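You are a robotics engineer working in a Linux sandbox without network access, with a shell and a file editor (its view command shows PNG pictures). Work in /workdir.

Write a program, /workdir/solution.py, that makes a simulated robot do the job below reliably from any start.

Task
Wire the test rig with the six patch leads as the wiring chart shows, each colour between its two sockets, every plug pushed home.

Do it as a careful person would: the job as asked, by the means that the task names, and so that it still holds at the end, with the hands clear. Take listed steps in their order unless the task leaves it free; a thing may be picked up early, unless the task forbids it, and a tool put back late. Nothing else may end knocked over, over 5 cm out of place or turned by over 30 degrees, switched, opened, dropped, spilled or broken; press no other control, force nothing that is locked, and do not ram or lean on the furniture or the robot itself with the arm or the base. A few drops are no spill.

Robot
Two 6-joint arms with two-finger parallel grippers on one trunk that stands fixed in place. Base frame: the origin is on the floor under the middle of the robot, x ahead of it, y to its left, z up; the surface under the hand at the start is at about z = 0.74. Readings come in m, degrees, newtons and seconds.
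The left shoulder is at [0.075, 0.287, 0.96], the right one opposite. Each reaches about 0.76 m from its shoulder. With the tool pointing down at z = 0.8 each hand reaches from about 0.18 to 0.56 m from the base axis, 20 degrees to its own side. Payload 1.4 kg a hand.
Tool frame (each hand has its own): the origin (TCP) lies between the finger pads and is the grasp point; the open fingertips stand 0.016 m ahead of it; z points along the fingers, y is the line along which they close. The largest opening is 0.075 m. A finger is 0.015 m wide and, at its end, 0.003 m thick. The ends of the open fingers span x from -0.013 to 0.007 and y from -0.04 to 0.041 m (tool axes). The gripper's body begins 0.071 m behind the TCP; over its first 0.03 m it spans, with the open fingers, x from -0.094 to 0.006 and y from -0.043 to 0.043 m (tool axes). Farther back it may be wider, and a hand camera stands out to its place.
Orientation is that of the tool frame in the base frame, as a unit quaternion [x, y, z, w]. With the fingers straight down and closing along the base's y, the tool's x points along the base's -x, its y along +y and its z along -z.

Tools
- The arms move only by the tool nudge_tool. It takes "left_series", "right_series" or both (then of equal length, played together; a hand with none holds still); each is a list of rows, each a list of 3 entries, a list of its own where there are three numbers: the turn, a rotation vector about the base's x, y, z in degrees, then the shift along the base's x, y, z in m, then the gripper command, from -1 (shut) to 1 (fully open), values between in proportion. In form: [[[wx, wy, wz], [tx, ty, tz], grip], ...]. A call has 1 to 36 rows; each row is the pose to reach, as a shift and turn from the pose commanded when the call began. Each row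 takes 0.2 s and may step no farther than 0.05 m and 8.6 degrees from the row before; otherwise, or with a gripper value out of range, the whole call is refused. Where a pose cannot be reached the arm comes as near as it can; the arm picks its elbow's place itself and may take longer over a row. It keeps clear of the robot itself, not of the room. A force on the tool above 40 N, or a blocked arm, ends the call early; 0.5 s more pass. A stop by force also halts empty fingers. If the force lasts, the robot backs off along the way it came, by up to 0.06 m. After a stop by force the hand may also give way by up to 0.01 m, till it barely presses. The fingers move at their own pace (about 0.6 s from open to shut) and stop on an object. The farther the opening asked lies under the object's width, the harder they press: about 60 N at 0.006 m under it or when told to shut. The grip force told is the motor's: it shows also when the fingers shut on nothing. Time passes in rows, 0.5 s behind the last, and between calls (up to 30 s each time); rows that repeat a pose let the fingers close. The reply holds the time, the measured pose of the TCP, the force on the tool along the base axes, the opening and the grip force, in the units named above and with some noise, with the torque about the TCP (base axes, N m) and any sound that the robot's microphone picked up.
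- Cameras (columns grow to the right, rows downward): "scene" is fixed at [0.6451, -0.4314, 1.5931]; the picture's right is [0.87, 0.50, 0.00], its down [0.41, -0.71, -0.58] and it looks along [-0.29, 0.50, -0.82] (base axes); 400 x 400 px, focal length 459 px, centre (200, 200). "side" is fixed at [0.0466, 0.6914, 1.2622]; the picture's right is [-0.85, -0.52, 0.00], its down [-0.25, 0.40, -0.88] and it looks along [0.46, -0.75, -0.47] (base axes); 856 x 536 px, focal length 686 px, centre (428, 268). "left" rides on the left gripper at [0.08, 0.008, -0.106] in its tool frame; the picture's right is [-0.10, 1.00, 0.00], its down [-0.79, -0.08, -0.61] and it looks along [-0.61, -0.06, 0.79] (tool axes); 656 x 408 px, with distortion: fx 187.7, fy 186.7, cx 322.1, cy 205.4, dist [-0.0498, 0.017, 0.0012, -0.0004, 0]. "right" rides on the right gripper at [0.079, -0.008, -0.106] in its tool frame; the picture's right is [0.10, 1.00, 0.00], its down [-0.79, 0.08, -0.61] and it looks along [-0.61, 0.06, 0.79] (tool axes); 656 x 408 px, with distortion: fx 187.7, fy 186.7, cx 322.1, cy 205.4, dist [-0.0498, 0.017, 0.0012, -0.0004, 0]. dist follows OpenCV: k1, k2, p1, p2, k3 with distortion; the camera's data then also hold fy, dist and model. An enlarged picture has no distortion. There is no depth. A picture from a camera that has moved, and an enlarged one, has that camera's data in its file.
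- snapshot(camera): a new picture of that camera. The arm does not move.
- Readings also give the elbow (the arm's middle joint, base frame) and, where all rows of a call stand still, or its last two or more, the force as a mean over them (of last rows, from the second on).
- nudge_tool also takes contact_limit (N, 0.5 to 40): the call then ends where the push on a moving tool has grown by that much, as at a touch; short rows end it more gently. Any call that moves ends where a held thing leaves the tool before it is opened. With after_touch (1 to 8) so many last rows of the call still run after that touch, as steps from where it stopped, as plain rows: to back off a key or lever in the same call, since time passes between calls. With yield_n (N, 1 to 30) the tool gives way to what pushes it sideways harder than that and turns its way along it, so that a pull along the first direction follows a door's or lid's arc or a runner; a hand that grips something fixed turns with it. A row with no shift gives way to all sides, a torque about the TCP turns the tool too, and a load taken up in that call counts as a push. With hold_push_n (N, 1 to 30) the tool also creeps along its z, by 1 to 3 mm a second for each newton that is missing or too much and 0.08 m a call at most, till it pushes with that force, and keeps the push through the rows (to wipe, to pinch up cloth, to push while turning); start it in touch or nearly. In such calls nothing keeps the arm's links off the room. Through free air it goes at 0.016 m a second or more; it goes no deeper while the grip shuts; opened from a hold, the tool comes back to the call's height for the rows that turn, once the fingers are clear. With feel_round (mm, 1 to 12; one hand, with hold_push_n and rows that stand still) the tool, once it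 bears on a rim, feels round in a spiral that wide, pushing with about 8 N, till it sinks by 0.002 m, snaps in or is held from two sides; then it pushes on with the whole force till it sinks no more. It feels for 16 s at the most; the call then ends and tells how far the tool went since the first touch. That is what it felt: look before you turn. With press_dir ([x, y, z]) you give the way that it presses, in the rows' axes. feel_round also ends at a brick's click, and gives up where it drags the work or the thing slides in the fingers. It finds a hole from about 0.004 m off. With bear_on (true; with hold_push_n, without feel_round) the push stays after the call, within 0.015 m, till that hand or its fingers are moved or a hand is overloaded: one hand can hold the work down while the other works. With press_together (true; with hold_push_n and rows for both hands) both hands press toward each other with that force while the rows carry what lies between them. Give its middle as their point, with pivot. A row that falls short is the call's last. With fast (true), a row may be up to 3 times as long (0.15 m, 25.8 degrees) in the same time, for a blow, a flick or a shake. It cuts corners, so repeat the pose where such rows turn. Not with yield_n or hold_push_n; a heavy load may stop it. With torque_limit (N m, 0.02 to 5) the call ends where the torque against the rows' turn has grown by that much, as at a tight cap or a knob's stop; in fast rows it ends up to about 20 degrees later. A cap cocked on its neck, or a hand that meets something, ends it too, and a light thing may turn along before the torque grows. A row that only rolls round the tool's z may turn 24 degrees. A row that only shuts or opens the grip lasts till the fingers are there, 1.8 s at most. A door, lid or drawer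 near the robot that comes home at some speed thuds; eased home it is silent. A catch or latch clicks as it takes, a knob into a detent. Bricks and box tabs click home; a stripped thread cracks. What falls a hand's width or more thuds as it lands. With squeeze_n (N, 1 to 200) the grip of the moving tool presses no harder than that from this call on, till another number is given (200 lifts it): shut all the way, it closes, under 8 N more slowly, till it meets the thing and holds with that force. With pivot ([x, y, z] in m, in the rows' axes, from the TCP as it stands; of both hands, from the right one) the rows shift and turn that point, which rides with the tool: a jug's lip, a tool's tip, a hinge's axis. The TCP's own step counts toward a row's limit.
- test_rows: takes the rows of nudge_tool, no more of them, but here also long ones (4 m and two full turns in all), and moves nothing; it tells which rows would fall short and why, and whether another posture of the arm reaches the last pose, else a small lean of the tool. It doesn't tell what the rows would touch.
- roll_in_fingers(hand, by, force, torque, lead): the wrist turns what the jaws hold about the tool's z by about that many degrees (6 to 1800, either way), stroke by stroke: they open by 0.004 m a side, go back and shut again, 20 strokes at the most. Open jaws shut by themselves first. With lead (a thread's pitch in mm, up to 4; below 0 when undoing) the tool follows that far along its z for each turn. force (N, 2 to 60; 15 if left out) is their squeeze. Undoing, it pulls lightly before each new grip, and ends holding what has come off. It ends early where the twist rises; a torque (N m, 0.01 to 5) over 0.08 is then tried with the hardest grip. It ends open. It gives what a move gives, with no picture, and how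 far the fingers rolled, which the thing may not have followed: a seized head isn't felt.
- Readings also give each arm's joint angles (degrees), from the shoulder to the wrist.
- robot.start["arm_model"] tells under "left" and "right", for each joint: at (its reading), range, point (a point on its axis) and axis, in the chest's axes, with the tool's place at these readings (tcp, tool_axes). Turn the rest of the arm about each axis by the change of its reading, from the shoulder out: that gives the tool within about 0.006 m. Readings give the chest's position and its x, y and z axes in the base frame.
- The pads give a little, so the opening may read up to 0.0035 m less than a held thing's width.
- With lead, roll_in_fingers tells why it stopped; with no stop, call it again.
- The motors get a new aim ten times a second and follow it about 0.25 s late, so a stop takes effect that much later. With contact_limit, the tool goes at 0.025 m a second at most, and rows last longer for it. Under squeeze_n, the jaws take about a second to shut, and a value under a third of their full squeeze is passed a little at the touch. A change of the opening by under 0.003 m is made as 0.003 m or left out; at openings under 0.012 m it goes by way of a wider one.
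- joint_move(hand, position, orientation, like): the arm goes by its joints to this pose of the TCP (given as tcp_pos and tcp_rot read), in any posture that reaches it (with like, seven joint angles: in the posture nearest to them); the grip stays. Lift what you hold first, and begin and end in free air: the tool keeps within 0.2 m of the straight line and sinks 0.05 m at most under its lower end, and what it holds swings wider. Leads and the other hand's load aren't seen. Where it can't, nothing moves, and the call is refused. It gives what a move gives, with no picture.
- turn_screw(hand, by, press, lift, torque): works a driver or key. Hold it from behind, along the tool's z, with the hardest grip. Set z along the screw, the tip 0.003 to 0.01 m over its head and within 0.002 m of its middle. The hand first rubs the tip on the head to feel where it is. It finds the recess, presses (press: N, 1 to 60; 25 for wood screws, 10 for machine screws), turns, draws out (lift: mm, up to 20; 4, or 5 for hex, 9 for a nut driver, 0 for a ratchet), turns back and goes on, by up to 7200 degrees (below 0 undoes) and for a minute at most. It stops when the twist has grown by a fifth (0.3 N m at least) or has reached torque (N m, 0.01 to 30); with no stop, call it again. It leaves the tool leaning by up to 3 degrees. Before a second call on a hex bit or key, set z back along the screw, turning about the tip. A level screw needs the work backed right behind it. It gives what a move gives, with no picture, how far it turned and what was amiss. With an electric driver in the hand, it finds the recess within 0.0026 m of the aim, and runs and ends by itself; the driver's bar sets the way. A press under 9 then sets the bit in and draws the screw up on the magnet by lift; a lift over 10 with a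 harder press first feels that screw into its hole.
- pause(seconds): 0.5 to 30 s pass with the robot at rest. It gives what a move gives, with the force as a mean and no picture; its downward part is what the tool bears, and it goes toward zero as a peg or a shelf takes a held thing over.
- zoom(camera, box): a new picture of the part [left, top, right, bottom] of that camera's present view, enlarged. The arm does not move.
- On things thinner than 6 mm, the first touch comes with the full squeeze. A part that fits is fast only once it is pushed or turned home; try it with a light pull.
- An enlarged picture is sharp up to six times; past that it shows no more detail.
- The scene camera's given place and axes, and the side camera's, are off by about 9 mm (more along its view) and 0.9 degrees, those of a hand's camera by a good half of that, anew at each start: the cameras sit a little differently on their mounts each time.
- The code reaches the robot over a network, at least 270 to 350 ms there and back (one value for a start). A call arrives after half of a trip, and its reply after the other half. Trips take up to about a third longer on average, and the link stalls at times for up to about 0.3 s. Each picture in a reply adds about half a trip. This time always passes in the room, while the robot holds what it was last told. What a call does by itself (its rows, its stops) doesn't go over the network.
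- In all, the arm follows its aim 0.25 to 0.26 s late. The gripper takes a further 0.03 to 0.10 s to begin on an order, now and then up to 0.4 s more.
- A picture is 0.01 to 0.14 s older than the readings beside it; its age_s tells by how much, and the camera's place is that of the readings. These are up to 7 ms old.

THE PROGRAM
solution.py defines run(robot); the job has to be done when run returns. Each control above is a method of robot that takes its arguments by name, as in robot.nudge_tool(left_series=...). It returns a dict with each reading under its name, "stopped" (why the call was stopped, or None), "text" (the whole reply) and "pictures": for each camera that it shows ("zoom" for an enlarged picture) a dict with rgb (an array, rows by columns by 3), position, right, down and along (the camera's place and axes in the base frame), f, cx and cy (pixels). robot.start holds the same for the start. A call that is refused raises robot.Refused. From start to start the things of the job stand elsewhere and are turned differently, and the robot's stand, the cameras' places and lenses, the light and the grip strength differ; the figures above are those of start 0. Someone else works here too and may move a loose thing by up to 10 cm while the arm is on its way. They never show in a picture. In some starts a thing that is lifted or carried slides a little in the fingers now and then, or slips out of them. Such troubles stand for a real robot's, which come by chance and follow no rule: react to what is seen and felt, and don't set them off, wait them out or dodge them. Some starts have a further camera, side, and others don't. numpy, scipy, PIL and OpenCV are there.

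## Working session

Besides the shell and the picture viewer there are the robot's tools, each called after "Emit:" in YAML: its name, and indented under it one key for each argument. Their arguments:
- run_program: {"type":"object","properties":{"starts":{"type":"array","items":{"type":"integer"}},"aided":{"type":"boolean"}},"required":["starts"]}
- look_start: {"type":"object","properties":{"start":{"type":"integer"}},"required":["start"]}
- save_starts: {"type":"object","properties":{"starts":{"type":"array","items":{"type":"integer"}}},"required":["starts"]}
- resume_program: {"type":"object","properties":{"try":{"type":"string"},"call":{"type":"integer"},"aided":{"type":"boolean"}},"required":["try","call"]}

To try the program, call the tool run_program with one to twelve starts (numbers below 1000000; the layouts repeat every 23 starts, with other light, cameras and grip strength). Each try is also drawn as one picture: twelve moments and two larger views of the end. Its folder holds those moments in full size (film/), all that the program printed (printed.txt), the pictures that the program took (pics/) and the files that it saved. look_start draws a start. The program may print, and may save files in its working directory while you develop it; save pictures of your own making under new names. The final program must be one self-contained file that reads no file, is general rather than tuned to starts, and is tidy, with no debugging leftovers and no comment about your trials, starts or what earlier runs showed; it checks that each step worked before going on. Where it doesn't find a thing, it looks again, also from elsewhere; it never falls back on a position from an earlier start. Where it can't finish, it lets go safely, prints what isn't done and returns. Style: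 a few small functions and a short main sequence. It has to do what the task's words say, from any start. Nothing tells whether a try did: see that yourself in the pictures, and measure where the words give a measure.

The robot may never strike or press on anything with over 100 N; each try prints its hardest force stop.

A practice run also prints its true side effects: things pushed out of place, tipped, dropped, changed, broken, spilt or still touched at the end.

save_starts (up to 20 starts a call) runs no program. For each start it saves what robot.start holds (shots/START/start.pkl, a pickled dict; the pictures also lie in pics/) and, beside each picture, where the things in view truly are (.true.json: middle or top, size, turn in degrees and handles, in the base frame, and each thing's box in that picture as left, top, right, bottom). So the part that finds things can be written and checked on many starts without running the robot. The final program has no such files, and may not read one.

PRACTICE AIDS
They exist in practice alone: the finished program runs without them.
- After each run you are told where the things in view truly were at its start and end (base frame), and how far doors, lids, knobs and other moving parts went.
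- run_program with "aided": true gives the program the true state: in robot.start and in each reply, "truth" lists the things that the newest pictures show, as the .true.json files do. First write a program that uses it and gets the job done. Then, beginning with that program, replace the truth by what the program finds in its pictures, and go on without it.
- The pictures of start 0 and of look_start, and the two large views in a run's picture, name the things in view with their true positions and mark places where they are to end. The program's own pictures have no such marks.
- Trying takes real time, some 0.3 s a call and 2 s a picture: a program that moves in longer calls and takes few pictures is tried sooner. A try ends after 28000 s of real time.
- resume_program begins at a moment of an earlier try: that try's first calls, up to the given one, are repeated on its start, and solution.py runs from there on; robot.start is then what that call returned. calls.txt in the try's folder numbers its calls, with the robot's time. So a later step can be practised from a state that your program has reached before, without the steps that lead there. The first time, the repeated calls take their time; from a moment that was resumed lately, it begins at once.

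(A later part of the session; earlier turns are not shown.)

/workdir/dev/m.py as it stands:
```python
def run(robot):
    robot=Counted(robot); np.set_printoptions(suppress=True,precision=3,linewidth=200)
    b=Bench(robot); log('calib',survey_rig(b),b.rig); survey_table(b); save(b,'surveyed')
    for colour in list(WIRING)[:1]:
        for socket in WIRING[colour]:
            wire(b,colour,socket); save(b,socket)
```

```bash
cd /workdir && wc -l dev/p*.py && cat dev/final.sh dev/r.sh && cat dev/p1.py
```

```text
  596 dev/p1.py
  156 dev/p2.py
  563 dev/p3.py
  200 dev/p4.py
    8 dev/picts.py
 1523 total
#!/bin/bash
cd /workdir; cat dev/p1.py dev/p2.py dev/p3.py dev/p4.py | grep -v '#D$' > solution.py; python3 -m py_compile solution.py && python3 dev/lint.py
#!/bin/bash
# r.sh - : whole job with logs;  r.sh RUN/state_N.pkl 'python statements' : resume from a state (b = bench)
cd /workdir; S=$1; shift
cat > /tmp/m.py <<EOT


whole = run
def run(robot):
    import traceback
    robot=Counted(robot); np.set_printoptions(suppress=True,precision=3,linewidth=200,legacy='1.25')
    try:
        if '$S'=='-': whole(robot)
        else:
            b=load(robot,'/workdir/runs/$S'); b.sounds=set(); b.__dict__.setdefault('blocked',[])
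            exec("""$*""",dict(globals(),b=b))
        r=robot.snapshot(camera='scene'); log('END',r.get('time'))
    except Exception as e:
        log(traceback.format_exc()); print('CRASH',repr(e)[:100])
    pickle.dump(PLAYS,open('plays.pkl','wb'))
EOT
dev/mk.sh dev/p1.py dev/p2.py dev/p3.py dev/p4.py dev/dbg.py /tmp/m.py
"""Wires the test rig with its six patch leads, as the wiring chart shows.

The hands' cameras find the rig by its sockets, which also serve to learn the arms' errors. Each plug is picked off the
table, turned end-on with the other hand's help, set into its socket, pushed till it snaps home, and then looked at.
"""
import functools
import itertools
import re

import cv2
import numpy as np
from scipy.optimize import least_squares
from scipy.spatial.transform import Rotation

X, Y, Z = np.eye(3)
SIDE = {"left": 1, "right": -1}
OTHER = {"left": "right", "right": "left"}
TABLE_GUESS = 0.74

# The arms: link lengths, the TCP as seen from the wrist, and for each joint its range, the dead band of its friction
# and its backlash (degrees), and how far its gears and its motor give (degrees for each N m).
UPPER_ARM, FOREARM, WRIST, ELBOW_BEND = 0.264, 0.2523, 0.074, 13.77
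LINKS = (0 * X, 0.02 * X, UPPER_ARM * Z, FOREARM * Z, WRIST * Z, 0 * X)
HINGES = (Z, Y, Y, Y, -X, Z)
TOOL = np.array([0.044, 0.0, 0.1663])
JOINT_MIN = np.array([-148, -88, 35, -88, -88, -118])
JOINT_MAX = np.array([148, 118, 168, 88, 88, 118])
DEAD_BAND = np.array([0.25, 0.68, 0.48, 0.45, 0.4, 0.35])
BACKLASH = np.array([0.15, 0.05, 0.01, 0.03, 0.05, 0.045])
GEAR_GIVE = np.array([0.0, 0.045, 0.04, 0.53, 0.87, 0.0])
MOTOR_GIVE = np.degrees(1 / np.array([80, 80, 80, 10, 10, 10]))

# The points of a hand and its wrist that can meet the trunk, and at two heights the x at which they do.
OUTER_POINTS = np.array([(0.09, 0.0, -0.115), (-0.08, 0.0, -0.085), (-0.04, 0.036, -0.085), (-0.04, -0.036, -0.085),
                         -TOOL, -TOOL - WRIST * Z, 0 * Z])
TRUNK_FRONT = ((0.87, 0.92), (0.175, 0.14))

# A hand: its openings; a finger's slanted edge (x) and thickness at places along the tool's z; and points
# on the fingers, the gripper's body and the camera.
FULL_OPENING, OPEN, SHUT = 0.075, 0.022, 0.0
FINGER = np.array([(0.0165, -0.003, 0.003), (0.0, -0.02, 0.006), (-0.02, -0.044, 0.015), (-0.055, -0.094, 0.034)])
HAND_POINTS = np.array([(x, side * (OPEN / 2 + thick), z) for z, back, thick in [*FINGER, *(FINGER[1:] + FINGER[:-1]) / 2]
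                        for x in (0.006, back / 2, back) for side in (1, -1)]
                       + [(x, y, z) for x, z in ((-0.094, -0.1), (0.06, -0.09), (0.11, -0.1)) for y in (-0.03, 0.03)])

# What is unknown of an arm, with its usual size: joint zeros (degrees), the shift (mm) and turn
# (degrees) of the camera on its mount, and the shift and tilt of the arm's base.
ERROR_SPREAD = np.array([1.5, 0.6, 0.6, 1.5, 2.0, 1.5] + [4.0] * 3 + [0.35] * 3 + [0.7, 2.0, 0.7] + [0.4, 1.0, 0.01])

# The rig: its sockets in the plane of the box tops, x away from the robot and y to the left.
SOCKETS = {
    "supply +": (0.064, 0.178), "supply -": (0.064, 0.142), "monitor video": (0.064, 0.056),
    "speaker left": (0.064, -0.030), "speaker right": (0.064, -0.074),
    "ammeter in": (0.0, 0.178), "ammeter out": (0.0, 0.142), "5 V": (0.0, 0.078), "0 V": (0.0, 0.039),
    "video": (0.0, 0.0), "right": (0.0, -0.039), "left": (0.0, -0.078),
}
SOCKET_POINTS = np.array([(x, y, 0.0) for x, y in SOCKETS.values()])

# The boxes' middle, height and half size, a standing plug's height, the foot (x) and the lean of the chart behind
# the boxes, and a grey patch on a box top against which the cameras' colour casts are taken.
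RIG_MIDDLE = np.array([0.032, 0.05, 0.0])
RIG_HEIGHT, RIG_HALF, STANDING_PLUG = 0.036, np.array([0.075, 0.15, 0.0]), 0.046
CHART_FOOT, CHART_SLOPE = 0.14, 0.5
GREY_PATCH = np.array([[(x, y, 0.0) for y in (-0.058, -0.02, 0.02, 0.058)] for x in (-0.006, 0.0, 0.006, 0.012)])
GREY_PATCH_COLOUR = np.array([0.53, 0.54, 0.58])


# ---------------------------------------------------------------- geometry

def dot(a, b):
    return np.sum(a * b, axis=-1)


def distance(a, b):
    return np.linalg.norm(a - b, axis=-1)


def unit(v):
    return np.asarray(v, float) / np.linalg.norm(v, axis=-1, keepdims=True)


def heading(degrees):
    return np.multiply.outer(np.cos(np.radians(degrees)), X) + np.multiply.outer(np.sin(np.radians(degrees)), Y)


def turn(degrees):
    return Rotation.from_rotvec(degrees, degrees=True).as_matrix()


def turn_between(start, end):
    return Rotation.from_matrix(end @ start.T).as_rotvec(degrees=True)


def axes(x, z):
    return np.stack([x, np.cross(z, x), z], axis=-1)


def leaning(yaw, lean):
    """Tool axes with the camera's side toward yaw, the fingers tipped from straight down toward it by lean."""
    c, s = np.cos(np.radians(lean))[..., None], np.sin(np.radians(lean))[..., None]
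    return axes(c * heading(yaw) + s * Z, s * heading(yaw) - c * Z)


def arm_base(hand):
    return np.array([0.06, 0.3 * SIDE[hand], 0.96])


def inverse_kinematics(hand, place, rot):
    wrist, along, across = place - rot @ TOOL - arm_base(hand), rot[..., 2], rot[..., 0]
    swing = np.arctan2(wrist[..., 1], wrist[..., 0])
    out, side = heading(np.degrees(swing)), heading(np.degrees(swing) + 90)
    pitch = np.arctan2(dot(along, out), -along[..., 2]) - np.pi / 2
    u, v = dot(wrist, out) - 0.02 - WRIST * np.cos(pitch), wrist[..., 2] - WRIST * np.sin(pitch)
    bend = np.arccos(np.clip((u * u + v * v - UPPER_ARM ** 2 - FOREARM ** 2) / (2 * UPPER_ARM * FOREARM), -1, 1))
    rise = np.arctan2(v, u) + np.arctan2(FOREARM * np.sin(bend), UPPER_ARM + FOREARM * np.cos(bend))
    unrolled = np.sin(pitch)[..., None] * out - np.cos(pitch)[..., None] * Z
    roll = np.arctan2(dot(np.cross(unrolled, across), along), dot(unrolled, across))
    angles = [swing, np.pi / 2 - rise, bend, rise - bend - pitch, np.arcsin(dot(along, side).clip(-1, 1)), roll]
    return np.degrees(np.stack(angles, -1)) + [0, 0, ELBOW_BEND, -ELBOW_BEND, 0, 0]


def chain(hand, joints):
    """The tool's place and axes, and each joint's place and axis, for one or many sets of joint angles."""
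    angles = joints - np.array([0, 0, ELBOW_BEND, -ELBOW_BEND, 0, 0])
    place, rot, points, hinges = arm_base(hand) + 0 * angles[..., :3], np.eye(3), [], []
    for j, (link, hinge) in enumerate(zip(LINKS, HINGES)):
        place = place + rot @ link
        rot = rot @ turn(angles[..., j, None] * hinge)
        points.append(place)
        hinges.append(rot @ hinge)
    return place + rot @ TOOL, rot, np.stack(points, -2), np.stack(hinges, -2)


def forward_kinematics(hand, joints):
    return chain(hand, joints)[:2]


def levers(hand, joints, point, force):
    """The torque about each joint of a force at a point."""
    points, hinges = chain(hand, joints)[2:]
    return dot(np.cross(point[..., None, :] - points, force), hinges)


def sag(hand, joints):
    """How far each joint gives under the arm's own weight, beyond what it reads."""
    place, rot, points, hinges = chain(hand, joints)
    masses = ((1.3, points[..., 1:3, :].mean(axis=-2), 1), (1.0, points[..., 2:4, :].mean(axis=-2), 2),
              (0.45, points[..., 3, :], 2), (0.4, points[..., 4, :], 3), (0.9, place + rot @ [-0.04, 0.0, -0.09], 5))
    return GEAR_GIVE * sum(dot(np.cross(middle[..., None, :] - points, -9.8 * mass * Z), hinges) * (np.arange(6) <= last)
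                           for mass, middle, last in masses)


def choices(*ranges):
    """All combinations of the ranges' values, as one array for each range."""
    return [each.ravel() for each in np.meshgrid(*ranges)]


def carried(points, place, rot):
    """Points given in the tool's axes, in the base frame, for one or many poses of the tool."""
    return place[..., None, :] + points @ np.swapaxes(rot, -1, -2)


class View:
    """A picture with the place and axes of the camera that took it."""

    def __init__(self, picture, place=None, rot=None):
        self.picture, self.rgb, self.focal, self.fingers = picture, picture["rgb"], picture["f"], []
        self.centre = np.array([picture["cx"], picture["cy"]]) - 0.5
        self.place = np.asarray(picture["position"]) if place is None else place
        self.rot = np.column_stack([picture["right"], picture["down"], picture["along"]]) if rot is None else rot

    def pixels(self, points):
        local = (points - self.place) @ self.rot
        return self.centre + self.focal * local[..., :2] / np.maximum(local[..., 2:], 1e-3)

    def relative(self, place, rot):
        """This view in the axes of a tool at this pose."""
        view = View(self.picture, (self.place - place) @ rot, rot.T @ self.rot)
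        view.fingers = self.fingers
        return view

    def at_level(self, points, level):
        """Where the lines of sight through the points reach this height."""
        rays = points - self.place
        return self.place + rays * (level - self.place[2]) / rays[..., 2:]

    def sample(self, image, points, beyond=np.nan):
        at = self.pixels(points).astype(np.float32)
        return cv2.remap(image, at[..., 0], at[..., 1], cv2.INTER_LINEAR, borderValue=(beyond,) * 3)


def grid(middle, half_x, half_y, step):
    xs, ys = (np.arange(-round(h / step), round(h / step) + 1) * step for h in (half_x, half_y))
    return middle + xs[:, None, None] * X + ys[None, :, None] * Y


# ---------------------------------------------------------------- finding the rig

def ring_match(view, points, step):
    """How much the picture looks like a socket's white ring at each point of a level grid."""
    radius = np.linalg.norm(grid(np.zeros(3), 0.009, 0.009, step), axis=2)
    ring = cv2.GaussianBlur(((radius > 0.0032) & (radius < 0.007)).astype(np.float32), (0, 0), 0.7)
    grey = view.sample(view.rgb, points, 0).min(axis=2).astype(np.float32)
    return np.pad(cv2.matchTemplate(grey, ring, cv2.TM_CCOEFF_NORMED), len(ring) // 2)


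def match_pattern(found):
    """Pairs (socket, found ring) of the largest set of rings that lies like the rig's sockets."""
    rings, sockets, best = found @ [1, 1j, 0], SOCKET_POINTS @ [1, 1j, 0], []
    for i, j in itertools.combinations(range(len(sockets)), 2):
        if abs(sockets[j] - sockets[i]) < 0.1:
            continue
        scale = (rings[None] - rings[:, None]) / (sockets[j] - sockets[i])
        for a, b in np.argwhere(abs(scale - 1) < 0.45):
            gaps = abs((rings[a] + scale[a, b] * (sockets - sockets[i]))[:, None] - rings)
            pairs = [(k, gap.argmin()) for k, gap in enumerate(gaps) if gap.min() < 0.007]
            best = max(best, pairs, key=len)
    return best


def resect(view, points, pixels):
    """The view moved to where it shows the points at these pixels."""
    def moved(change):
        return View(view.picture, view.place + change[:3], turn(change[3:] * 100) @ view.rot)
    return moved(least_squares(lambda change: (moved(change).pixels(points) - pixels).ravel(), np.zeros(6),
                               loss="soft_l1", f_scale=0.1).x)


def ring_middle(view, near):
    """The exact middle of the socket's ring near this point, and how well it matches."""
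    step = 0.00025
    points = grid(near, 0.015, 0.015, step)
    match = ring_match(view, points, step)
    i, j = np.clip(np.unravel_index(match.argmax(), match.shape), 1, len(match) - 2)
    shift = [0.5 * (a - c) / min(a + c - 2 * b, -1e-6) for a, b, c in (match[i - 1:i + 2, j], match[i, j - 1:j + 2])]
    return points[i, j] + step * np.r_[shift, 0], match[i, j]


def view_in_rig(view, near):
    """The view with its place and axes in the rig's own frame, or None if too few sockets show."""
    points = grid(near, 0.2, 0.32, 0.001)
    match = ring_match(view, points, 0.001)
    found = points[(match == cv2.dilate(match, np.ones((11, 11)))) & (match > 0.6)]
    pairs = match_pattern(found)
    if len(pairs) < 8:
        return None
    sockets, rings = SOCKET_POINTS[[k for k, _ in pairs]], found[[k for _, k in pairs]]
    inside = View(view.picture, view.place - rings.mean(axis=0) + sockets.mean(axis=0), view.rot)
    inside = resect(inside, sockets, view.pixels(rings))
    middles, matches = map(np.array, zip(*(ring_middle(inside, socket) for socket in sockets)))
    clear = matches > 0.87
    if clear.sum() < 6 or np.ptp(sockets[clear, 0]) == 0:
        return None
    return resect(inside, sockets[clear], inside.pixels(middles[clear]))


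# ---------------------------------------------------------------- the robot

class Arm:
    """One arm: what was last commanded and read, and the errors between its readings and its true pose."""

    def __init__(self, name, start):
        self.name, self.lens = name, start["pictures"][name]
        self.reading, self.slack, self.errors = None, np.zeros(6), np.zeros(len(ERROR_SPREAD))
        self.casts, self.plug = [], None
        self.read(start)
        self.command, self.opening = self.reading, SHUT
        place, rot = forward_kinematics(name, self.reading)
        camera = View(self.lens)
        self.mount = rot.T @ (camera.place - place), rot.T @ camera.rot

    def read(self, reply):
        rot = Rotation.from_quat(reply[self.name + "_tcp_rot"]).as_matrix()
        reading = inverse_kinematics(self.name, np.array(reply[self.name + "_tcp_pos"]), rot)
        if self.reading is not None:
            self.slack = np.clip(self.slack + (reading - self.reading) / BACKLASH.clip(0.1), -1, 1)
        self.reading, self.width = reading, reply[self.name + "_grip_width"]

    def loaded(self, reading):
        return reading + sag(self.name, reading) - BACKLASH * self.slack

    def tool(self, joints, errors):
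        place, rot = forward_kinematics(self.name, joints + errors[:6])
        base, tilt = arm_base(self.name), turn(errors[15:])
        return base + errors[12:15] / 1000 + (place - base) @ tilt.T, tilt @ rot

    def camera(self, joints, errors):
        place, rot = self.tool(joints, errors)
        return place + rot @ (self.mount[0] + errors[6:9] / 1000), rot @ turn(errors[9:12]) @ self.mount[1]

    def pose(self):
        return self.tool(self.loaded(self.reading), self.errors)

    def pose_at(self, readings):
        return self.tool(readings + sag(self.name, readings), self.errors)
< truncated lines 326-341 >
...urning as its joints allow."""
        parts = 1 - np.linspace(1, 0, count + 1)[1:, None] ** 1.35
        start, bulge = self.pose()[0], np.minimum(1, 4 * np.minimum(parts, 1 - parts))
        rots = self.pose_at(self.reading + parts * (self.joints_for(place, rot) - self.reading))[1]
        return start + parts * (place - start) + bulge * detour, rots

    def commands(self, places, rots):
        """Joint commands for these poses that lead the joints by as much as their friction holds them back."""
        band, way = DEAD_BAND + BACKLASH, self.joints_for(places, rots)
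        at = self.reading - BACKLASH * self.slack
        lead = np.clip(self.command - at, -1.5 * band, 1.5 * band)
        strain, limits, path = self.command - at - lead, (np.minimum(lead, -band), np.maximum(lead, band)), []
        for k, joints in enumerate(way):
            lead, at = np.clip(lead + 5 * (joints - at), *limits), joints
            path.append(joints + lead + strain * max(0, 1 - 2 * (k + 1) / len(way)))
        return path

    def finger_parts(self):
        """The corners of blocks that make up the fingers."""
        inner = self.width / 2 - 0.0003
        return carried(np.array([[(x, side * y, z) for z, back, thick in FINGER[k:k + 2] for x in (0.006, back)
                                  for y in (inner, inner + thick)] for side in (1, -1) for k in range(3)]), *self.pose())

    def view(self, picture):
        """The picture with the camera's true pose; the camera's given pose serves as a new reading."""
        camera = View(picture)
        rot = camera.rot @ self.mount[1].T
        self.reading = inverse_kinematics(self.name, camera.place - rot @ self.mount[0], rot)
        return View(picture, *self.camera(self.loaded(self.reading), self.errors))

    def holds(self):
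        """Whether the fingers are shut on a plug's body."""
        return self.opening == SHUT and 0.008 < self.width < 0.0135

    def row(self, joints, opening):
        (start, start_rot), (place, rot) = (forward_kinematics(self.name, q) for q in (self.command, joints))
        return [turn_between(start_rot, rot).tolist(), (place - start).tolist(), 2 * opening / FULL_OPENING - 1]

    def allowed(self, path):
        joints = np.array([self.command] + path)
        places, rots = forward_kinematics(self.name, joints)
        turns = np.degrees(Rotation.from_matrix(rots[1:] @ np.swapaxes(rots[:-1], 1, 2)).magnitude())
        return (distance(places[1:], places[:-1]).max() < 0.048 and turns.max() < 8.4
                and abs(np.diff(joints, axis=0)).max() < 14)


class Bench:
    """The robot at the bench: moves, pictures, and the rig's place."""

    def __init__(self, robot):
        self.robot, self.reply, self.sounds = robot, robot.start, set()
        self.arms = {name: Arm(name, robot.start) for name in SIDE}
        self.sightings, self.rig, self.wired, self.lying = [], None, {}, {}
        self.tried, self.blocked, self.setbacks, self.dice = [], [], 0, np.random.default_rng(0)

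    def variety(self, count=None):
        """Something to add to the costs of choices, so that after a setback they come out differently."""
        return 0.15 * min(self.setbacks, 3) * self.dice.random(count)

    def play(self, paths):
        """Runs the arms through lists of joint commands of equal length; tells whether they got through."""
        count = len(next(iter(paths.values())))
        for first in range(0, count, 36):
            parts = {self.arms[name]: path[first:first + 36] for name, path in paths.items()}
            series = {arm.name + "_series": [arm.row(q, arm.opening) for q in part] for arm, part in parts.items()}
            before = {arm: (arm.command, arm.reading) for arm in parts}  #D
            done = self.call(self.robot.nudge_tool, **series)
            for arm, part in parts.items(): PLAYS.append((arm.name, *before[arm], np.array(part), arm.reading, self.reply[arm.name + "_force"], self.reply[arm.name + "_ft_torque"], bool(notes(self.reply))))  #D
            for arm, part in parts.items():
                arm.command = part[-1]
            if not done:
                self.rest()
                return False
        return True

    def call(self, tool, **arguments):
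        """Uses one of the robot's tools and takes in its readings; tells whether it did all that was asked."""
        try:
            self.reply = tool(**arguments)
        except self.robot.Refused:
            log('REFUSED', __import__('sys').exc_info()[1])  #D
            return False
        self.sounds.update(re.findall(r"\b(?:snap|pop)\b", self.reply["text"]))
        if notes(self.reply) or self.reply["stopped"]: log("NOTE", self.reply["time"], self.reply["stopped"], notes(self.reply))  #D
        for arm in self.arms.values():
            arm.read(self.reply)
        return not self.reply["stopped"] and "out of reach" not in self.reply["text"]

    def heard(self, sound):
        """Whether this sound came since it was last asked for: a plug snaps home and pops out."""
        came = sound in self.sounds
        self.sounds.discard(sound)
        return came

    def rest(self):
        """Commands both arms to stay where they are, so that their commands are known again."""
        for name, arm in self.arms.items():
            arm.command = arm.reading
            self.call(self.robot.joint_move, hand=name, position=self.reply[name + "_tcp_pos"],
                      orientation=self.reply[name + "_tcp_rot"])

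    def follow(self, routes, least=2):
        """Runs the arms along routes, which give a wanted number of poses, in at least so many rows."""
        for count in range(least, 100):
            paths = {name: self.arms[name].commands(*route(count)) for name, route in routes.items()}
            if all(self.arms[name].allowed(path) for name, path in paths.items()):
                return self.play(paths)
        log("NO ROUTE")  #D
        return False

    def move(self, name, pose, step=0.03):
        """Takes a hand straight to a pose."""
        arm = self.arms[name]
        return self.follow({name: functools.partial(arm.route, *pose)}, int(distance(arm.pose()[0], pose[0]) / step) + 2)

    def shift(self, name, offset, step=0.03):
        place, rot = self.arms[name].pose()
        return self.move(name, (place + offset, rot), step)

    def settle(self, name, pose, within=0.0015):
        """Moves a hand to a pose and corrects it till it is there; tells how far off it stays."""
        for _ in range(3):
            self.move(name, pose, 0.012)
            error = distance(*(carried(0.025 * Z, *each) for each in (pose, self.arms[name].pose())))
            if error < within:
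                break
        return error

    def travel(self, **goals):
        """Takes the named hands to their poses by ways that keep clear of the things on the bench."""
        def cost(arm, route):
            poses = route(14)
            return (np.mean(np.maximum(0.07 - self.clearance(*poses), 0) ** 2) * 100
                    + max(3 - arm.margin(*poses).min(), 0) + 0.03 * np.linalg.norm(route.keywords["detour"]))

        return self.follow({name: min((functools.partial(self.arms[name].route, *goal, detour=up * Z - back * X)
                                       for up in (0, 0.03, 0.06, 0.1) for back in (0, 0.04, 0.08, -0.04)),
                                      key=functools.partial(cost, self.arms[name]))
                            for name, goal in goals.items()})

    def bring(self, name, pose):
        """Takes a hand to a pose, with the other one out of its way."""
        other = OTHER[name]
        if not is_parked(self.arms[other]):
            self.travel(**{other: parked(other)})
        return self.travel(**{name: pose})

    def strain(self, name, places, rots, margin=12, gap=0.03, chart=CHART_FOOT):
        """0 for poses with this margin at the joints and this gap round the hand; 1 or more for those with none."""
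        return (np.maximum(1 - self.arms[name].margin(places, rots) / margin, 0) ** 2
                + np.maximum(1 - self.clearance(places, rots, chart) / gap, 0) ** 2)

    def clearance(self, places, rots, chart=CHART_FOOT):
        """How far a hand at these poses stays from the boxes, the standing plugs, the chart and the table."""
        points = self.to_rig(carried(HAND_POINTS, places, rots))
        height = points[..., 2] + RIG_HEIGHT
        beside = np.maximum(abs(points - RIG_MIDDLE) - RIG_HALF, 0) * [1, 1, 0]
        gaps = [height + 0.02, chart + CHART_SLOPE * height - points[..., 0],
                np.linalg.norm(beside + points.clip(0) * Z, axis=-1)]
        for socket in self.wired:
            gaps.append(distance(points, [*SOCKETS[socket], 0] + points.clip(0, STANDING_PLUG) * Z) - 0.007)
        return np.min(gaps, axis=(0, -1))

    def grip(self, name, opening):
        arm = self.arms[name]
        arm.opening = opening
        self.play({name: [arm.command] * 2})
        return arm.width

    def look(self, name, point, half):
        """An enlarged picture from a hand's camera, reaching this far to each side of the point."""
        arm = self.arms[name]
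        whole = View(arm.lens, *arm.camera(arm.loaded(arm.reading), arm.errors))
        size = np.array(whole.rgb.shape[1::-1])
        reach = np.clip(whole.focal * half / max((point - whole.place) @ whole.rot[:, 2], 0.05), 34, size[1] / 2)
        middle = np.clip(whole.pixels(point), reach, size - reach)
        box = np.round([*(middle - reach), *(middle + reach)]).astype(int).tolist()
        picture = self.robot.zoom(camera=name, box=box)["pictures"]["zoom"]
        if arm.casts:
            picture["rgb"] = (picture["rgb"] / np.median(arm.casts, axis=0)).astype(np.float32)
        view = arm.view(picture)
        view.fingers = [cv2.convexHull(view.pixels(corners).round().astype(np.int32))
                        for each in self.arms.values() for corners in each.finger_parts()
                        if ((corners - view.place) @ view.rot[:, 2]).min() > 0.02]
        return view

    def from_rig(self, points):
        return points @ turn(self.rig[3] * Z).T + self.rig[:3]

    def to_rig(self, points):
        return (points - self.rig[:3]) @ turn(self.rig[3] * Z)

    def socket(self, name):
        return self.from_rig(np.array([*SOCKETS[name], 0.0]))

    def on_table(self, point):
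        """The point at the height of a lying plug's axis."""
        return np.array([point[0], point[1], self.rig[2] - RIG_HEIGHT + PLUG_RADIUS])

    def sight_rig(self, name, near, half):
        view = view_in_rig(self.look(name, near, half), near)
        if view is None:
            return False
        arm = self.arms[name]
        joints = arm.loaded(arm.reading)
        self.sightings.append((arm, joints, view.place, view.rot))
        grey = np.median(view.sample(view.rgb, GREY_PATCH, 0), axis=(0, 1)) / GREY_PATCH_COLOUR
        arm.casts.append(grey / grey[1] * (np.median(arm.casts, axis=0) if arm.casts else 1))
        if self.rig is None:
            place, rot = arm.camera(joints, arm.errors)
            yaw = turn_between(view.rot, rot)[2]
            self.rig = np.r_[place - rot @ view.rot.T @ view.place, yaw]
        self.calibrate()
        return True

    def calibrate(self):
        """Fits the rig's place and both arms' errors to all sightings of the rig."""
        seen = {arm: [np.array(column) for column in zip(*(s[1:] for s in self.sightings if s[0] is arm))]
                for arm in self.arms.values()}

        def misfit(values):
            rig_rot, parts = turn(values[3] * Z), []
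            for (arm, columns), errors in zip(seen.items(), values[4:].reshape(2, -1)):
                parts.append(errors / ERROR_SPREAD)
                if columns:
                    joints, seen_place, seen_rot = columns
                    place, rot = arm.camera(joints, errors)
                    gap = place + 0.13 * rot[..., 2] - (seen_place + 0.13 * seen_rot[..., 2]) @ rig_rot.T - values[:3]
                    twist = Rotation.from_matrix(rot @ np.swapaxes(rig_rot @ seen_rot, 1, 2)).as_rotvec(degrees=True)
                    parts += [np.arcsinh(gap.ravel() / 0.0008) * 2, np.arcsinh(twist.ravel() / 0.14) * 2]
            return np.concatenate(parts + [[(values[2] - TABLE_GUESS - RIG_HEIGHT) / 0.002]])

        fit = least_squares(misfit, np.r_[self.rig, np.zeros(2 * len(ERROR_SPREAD))], method="lm")
        self.rig = fit.x[:4]
        for arm, errors in zip(seen, fit.x[4:].reshape(2, -1)):
            arm.errors = errors
        log('calib', np.sqrt(np.mean(fit.fun ** 2)), self.rig, [len(arm.casts) for arm in seen])  #D


def parked(name):
    return np.array([0.3, 0.32 * SIDE[name], 0.98]), leaning(180, 0)


def is_parked(arm):
    return distance(arm.pose()[0], parked(arm.name)[0]) < 0.03


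def looking_at(point, rot, away):
    """The tool's pose that has the point in its camera's view, clear of the fingers."""
    return point - rot @ (np.array([0.08, 0.0, -0.106]) + away * unit([-0.25, 0.0, 0.97])), rot


def find_rig(bench):
    """Looks over the table, with one hand and then the other, till the rig is seen; tells whether it was."""
    for name, (x, y) in itertools.product(SIDE, ((0.48, 0.03), (0.54, 0.03), (0.42, 0.03), (0.48, 0.13), (0.48, -0.07))):
        near = np.array([x, y, TABLE_GUESS + RIG_HEIGHT])
        bench.move(OTHER[name], parked(OTHER[name]), 0.04)
        bench.move(name, looking_at(near, leaning(180 - 20 * SIDE[name], -20), 0.34), 0.04)
        if bench.sight_rig(name, near, 0.22):
            return True
    return False


def survey_postures(arm, point, count):
    """Joint readings, as unlike each other as can be, at which the hand's camera sees the point."""
    joints, chosen = [], [arm.reading]
    for yaw, lean, tilt, away in itertools.product(range(0, 360, 15), range(-45, 31, 15), (-22, 0, 22), (0.24, 0.31)):
        pose = looking_at(point, leaning(yaw, lean) @ turn(tilt * X), away)
        corners = carried(HAND_POINTS, *pose)
        if arm.margin(*pose) > 9 and corners[:, 2].min() > 0.85 and corners[:, 0].max() < point[0] + 0.1:
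            joints.append(arm.joints_for(*pose))
    for _ in range(count if joints else 0):
        gaps = np.linalg.norm((np.array(joints)[:, None] - chosen) * [1.5, 1, 1, 1, 1, 0.6], axis=2)
        chosen.append(joints[gaps.min(axis=1).argmax()])
    return sorted(chosen[1:], key=lambda readings: readings[5] * SIDE[arm.name])


def survey_rig(bench):
    """Looks at the rig from all sides with each hand, to learn the arms' errors."""
    for name, arm in bench.arms.items():
        bench.move(OTHER[name], parked(OTHER[name]), 0.04)
        for count in (8, 12):
            if len(arm.casts) < 6:
                for readings in survey_postures(arm, bench.from_rig(RIG_MIDDLE), count):
                    bench.move(name, arm.pose_at(readings), 0.04)
                    bench.sight_rig(name, bench.from_rig(RIG_MIDDLE), 0.16)
```

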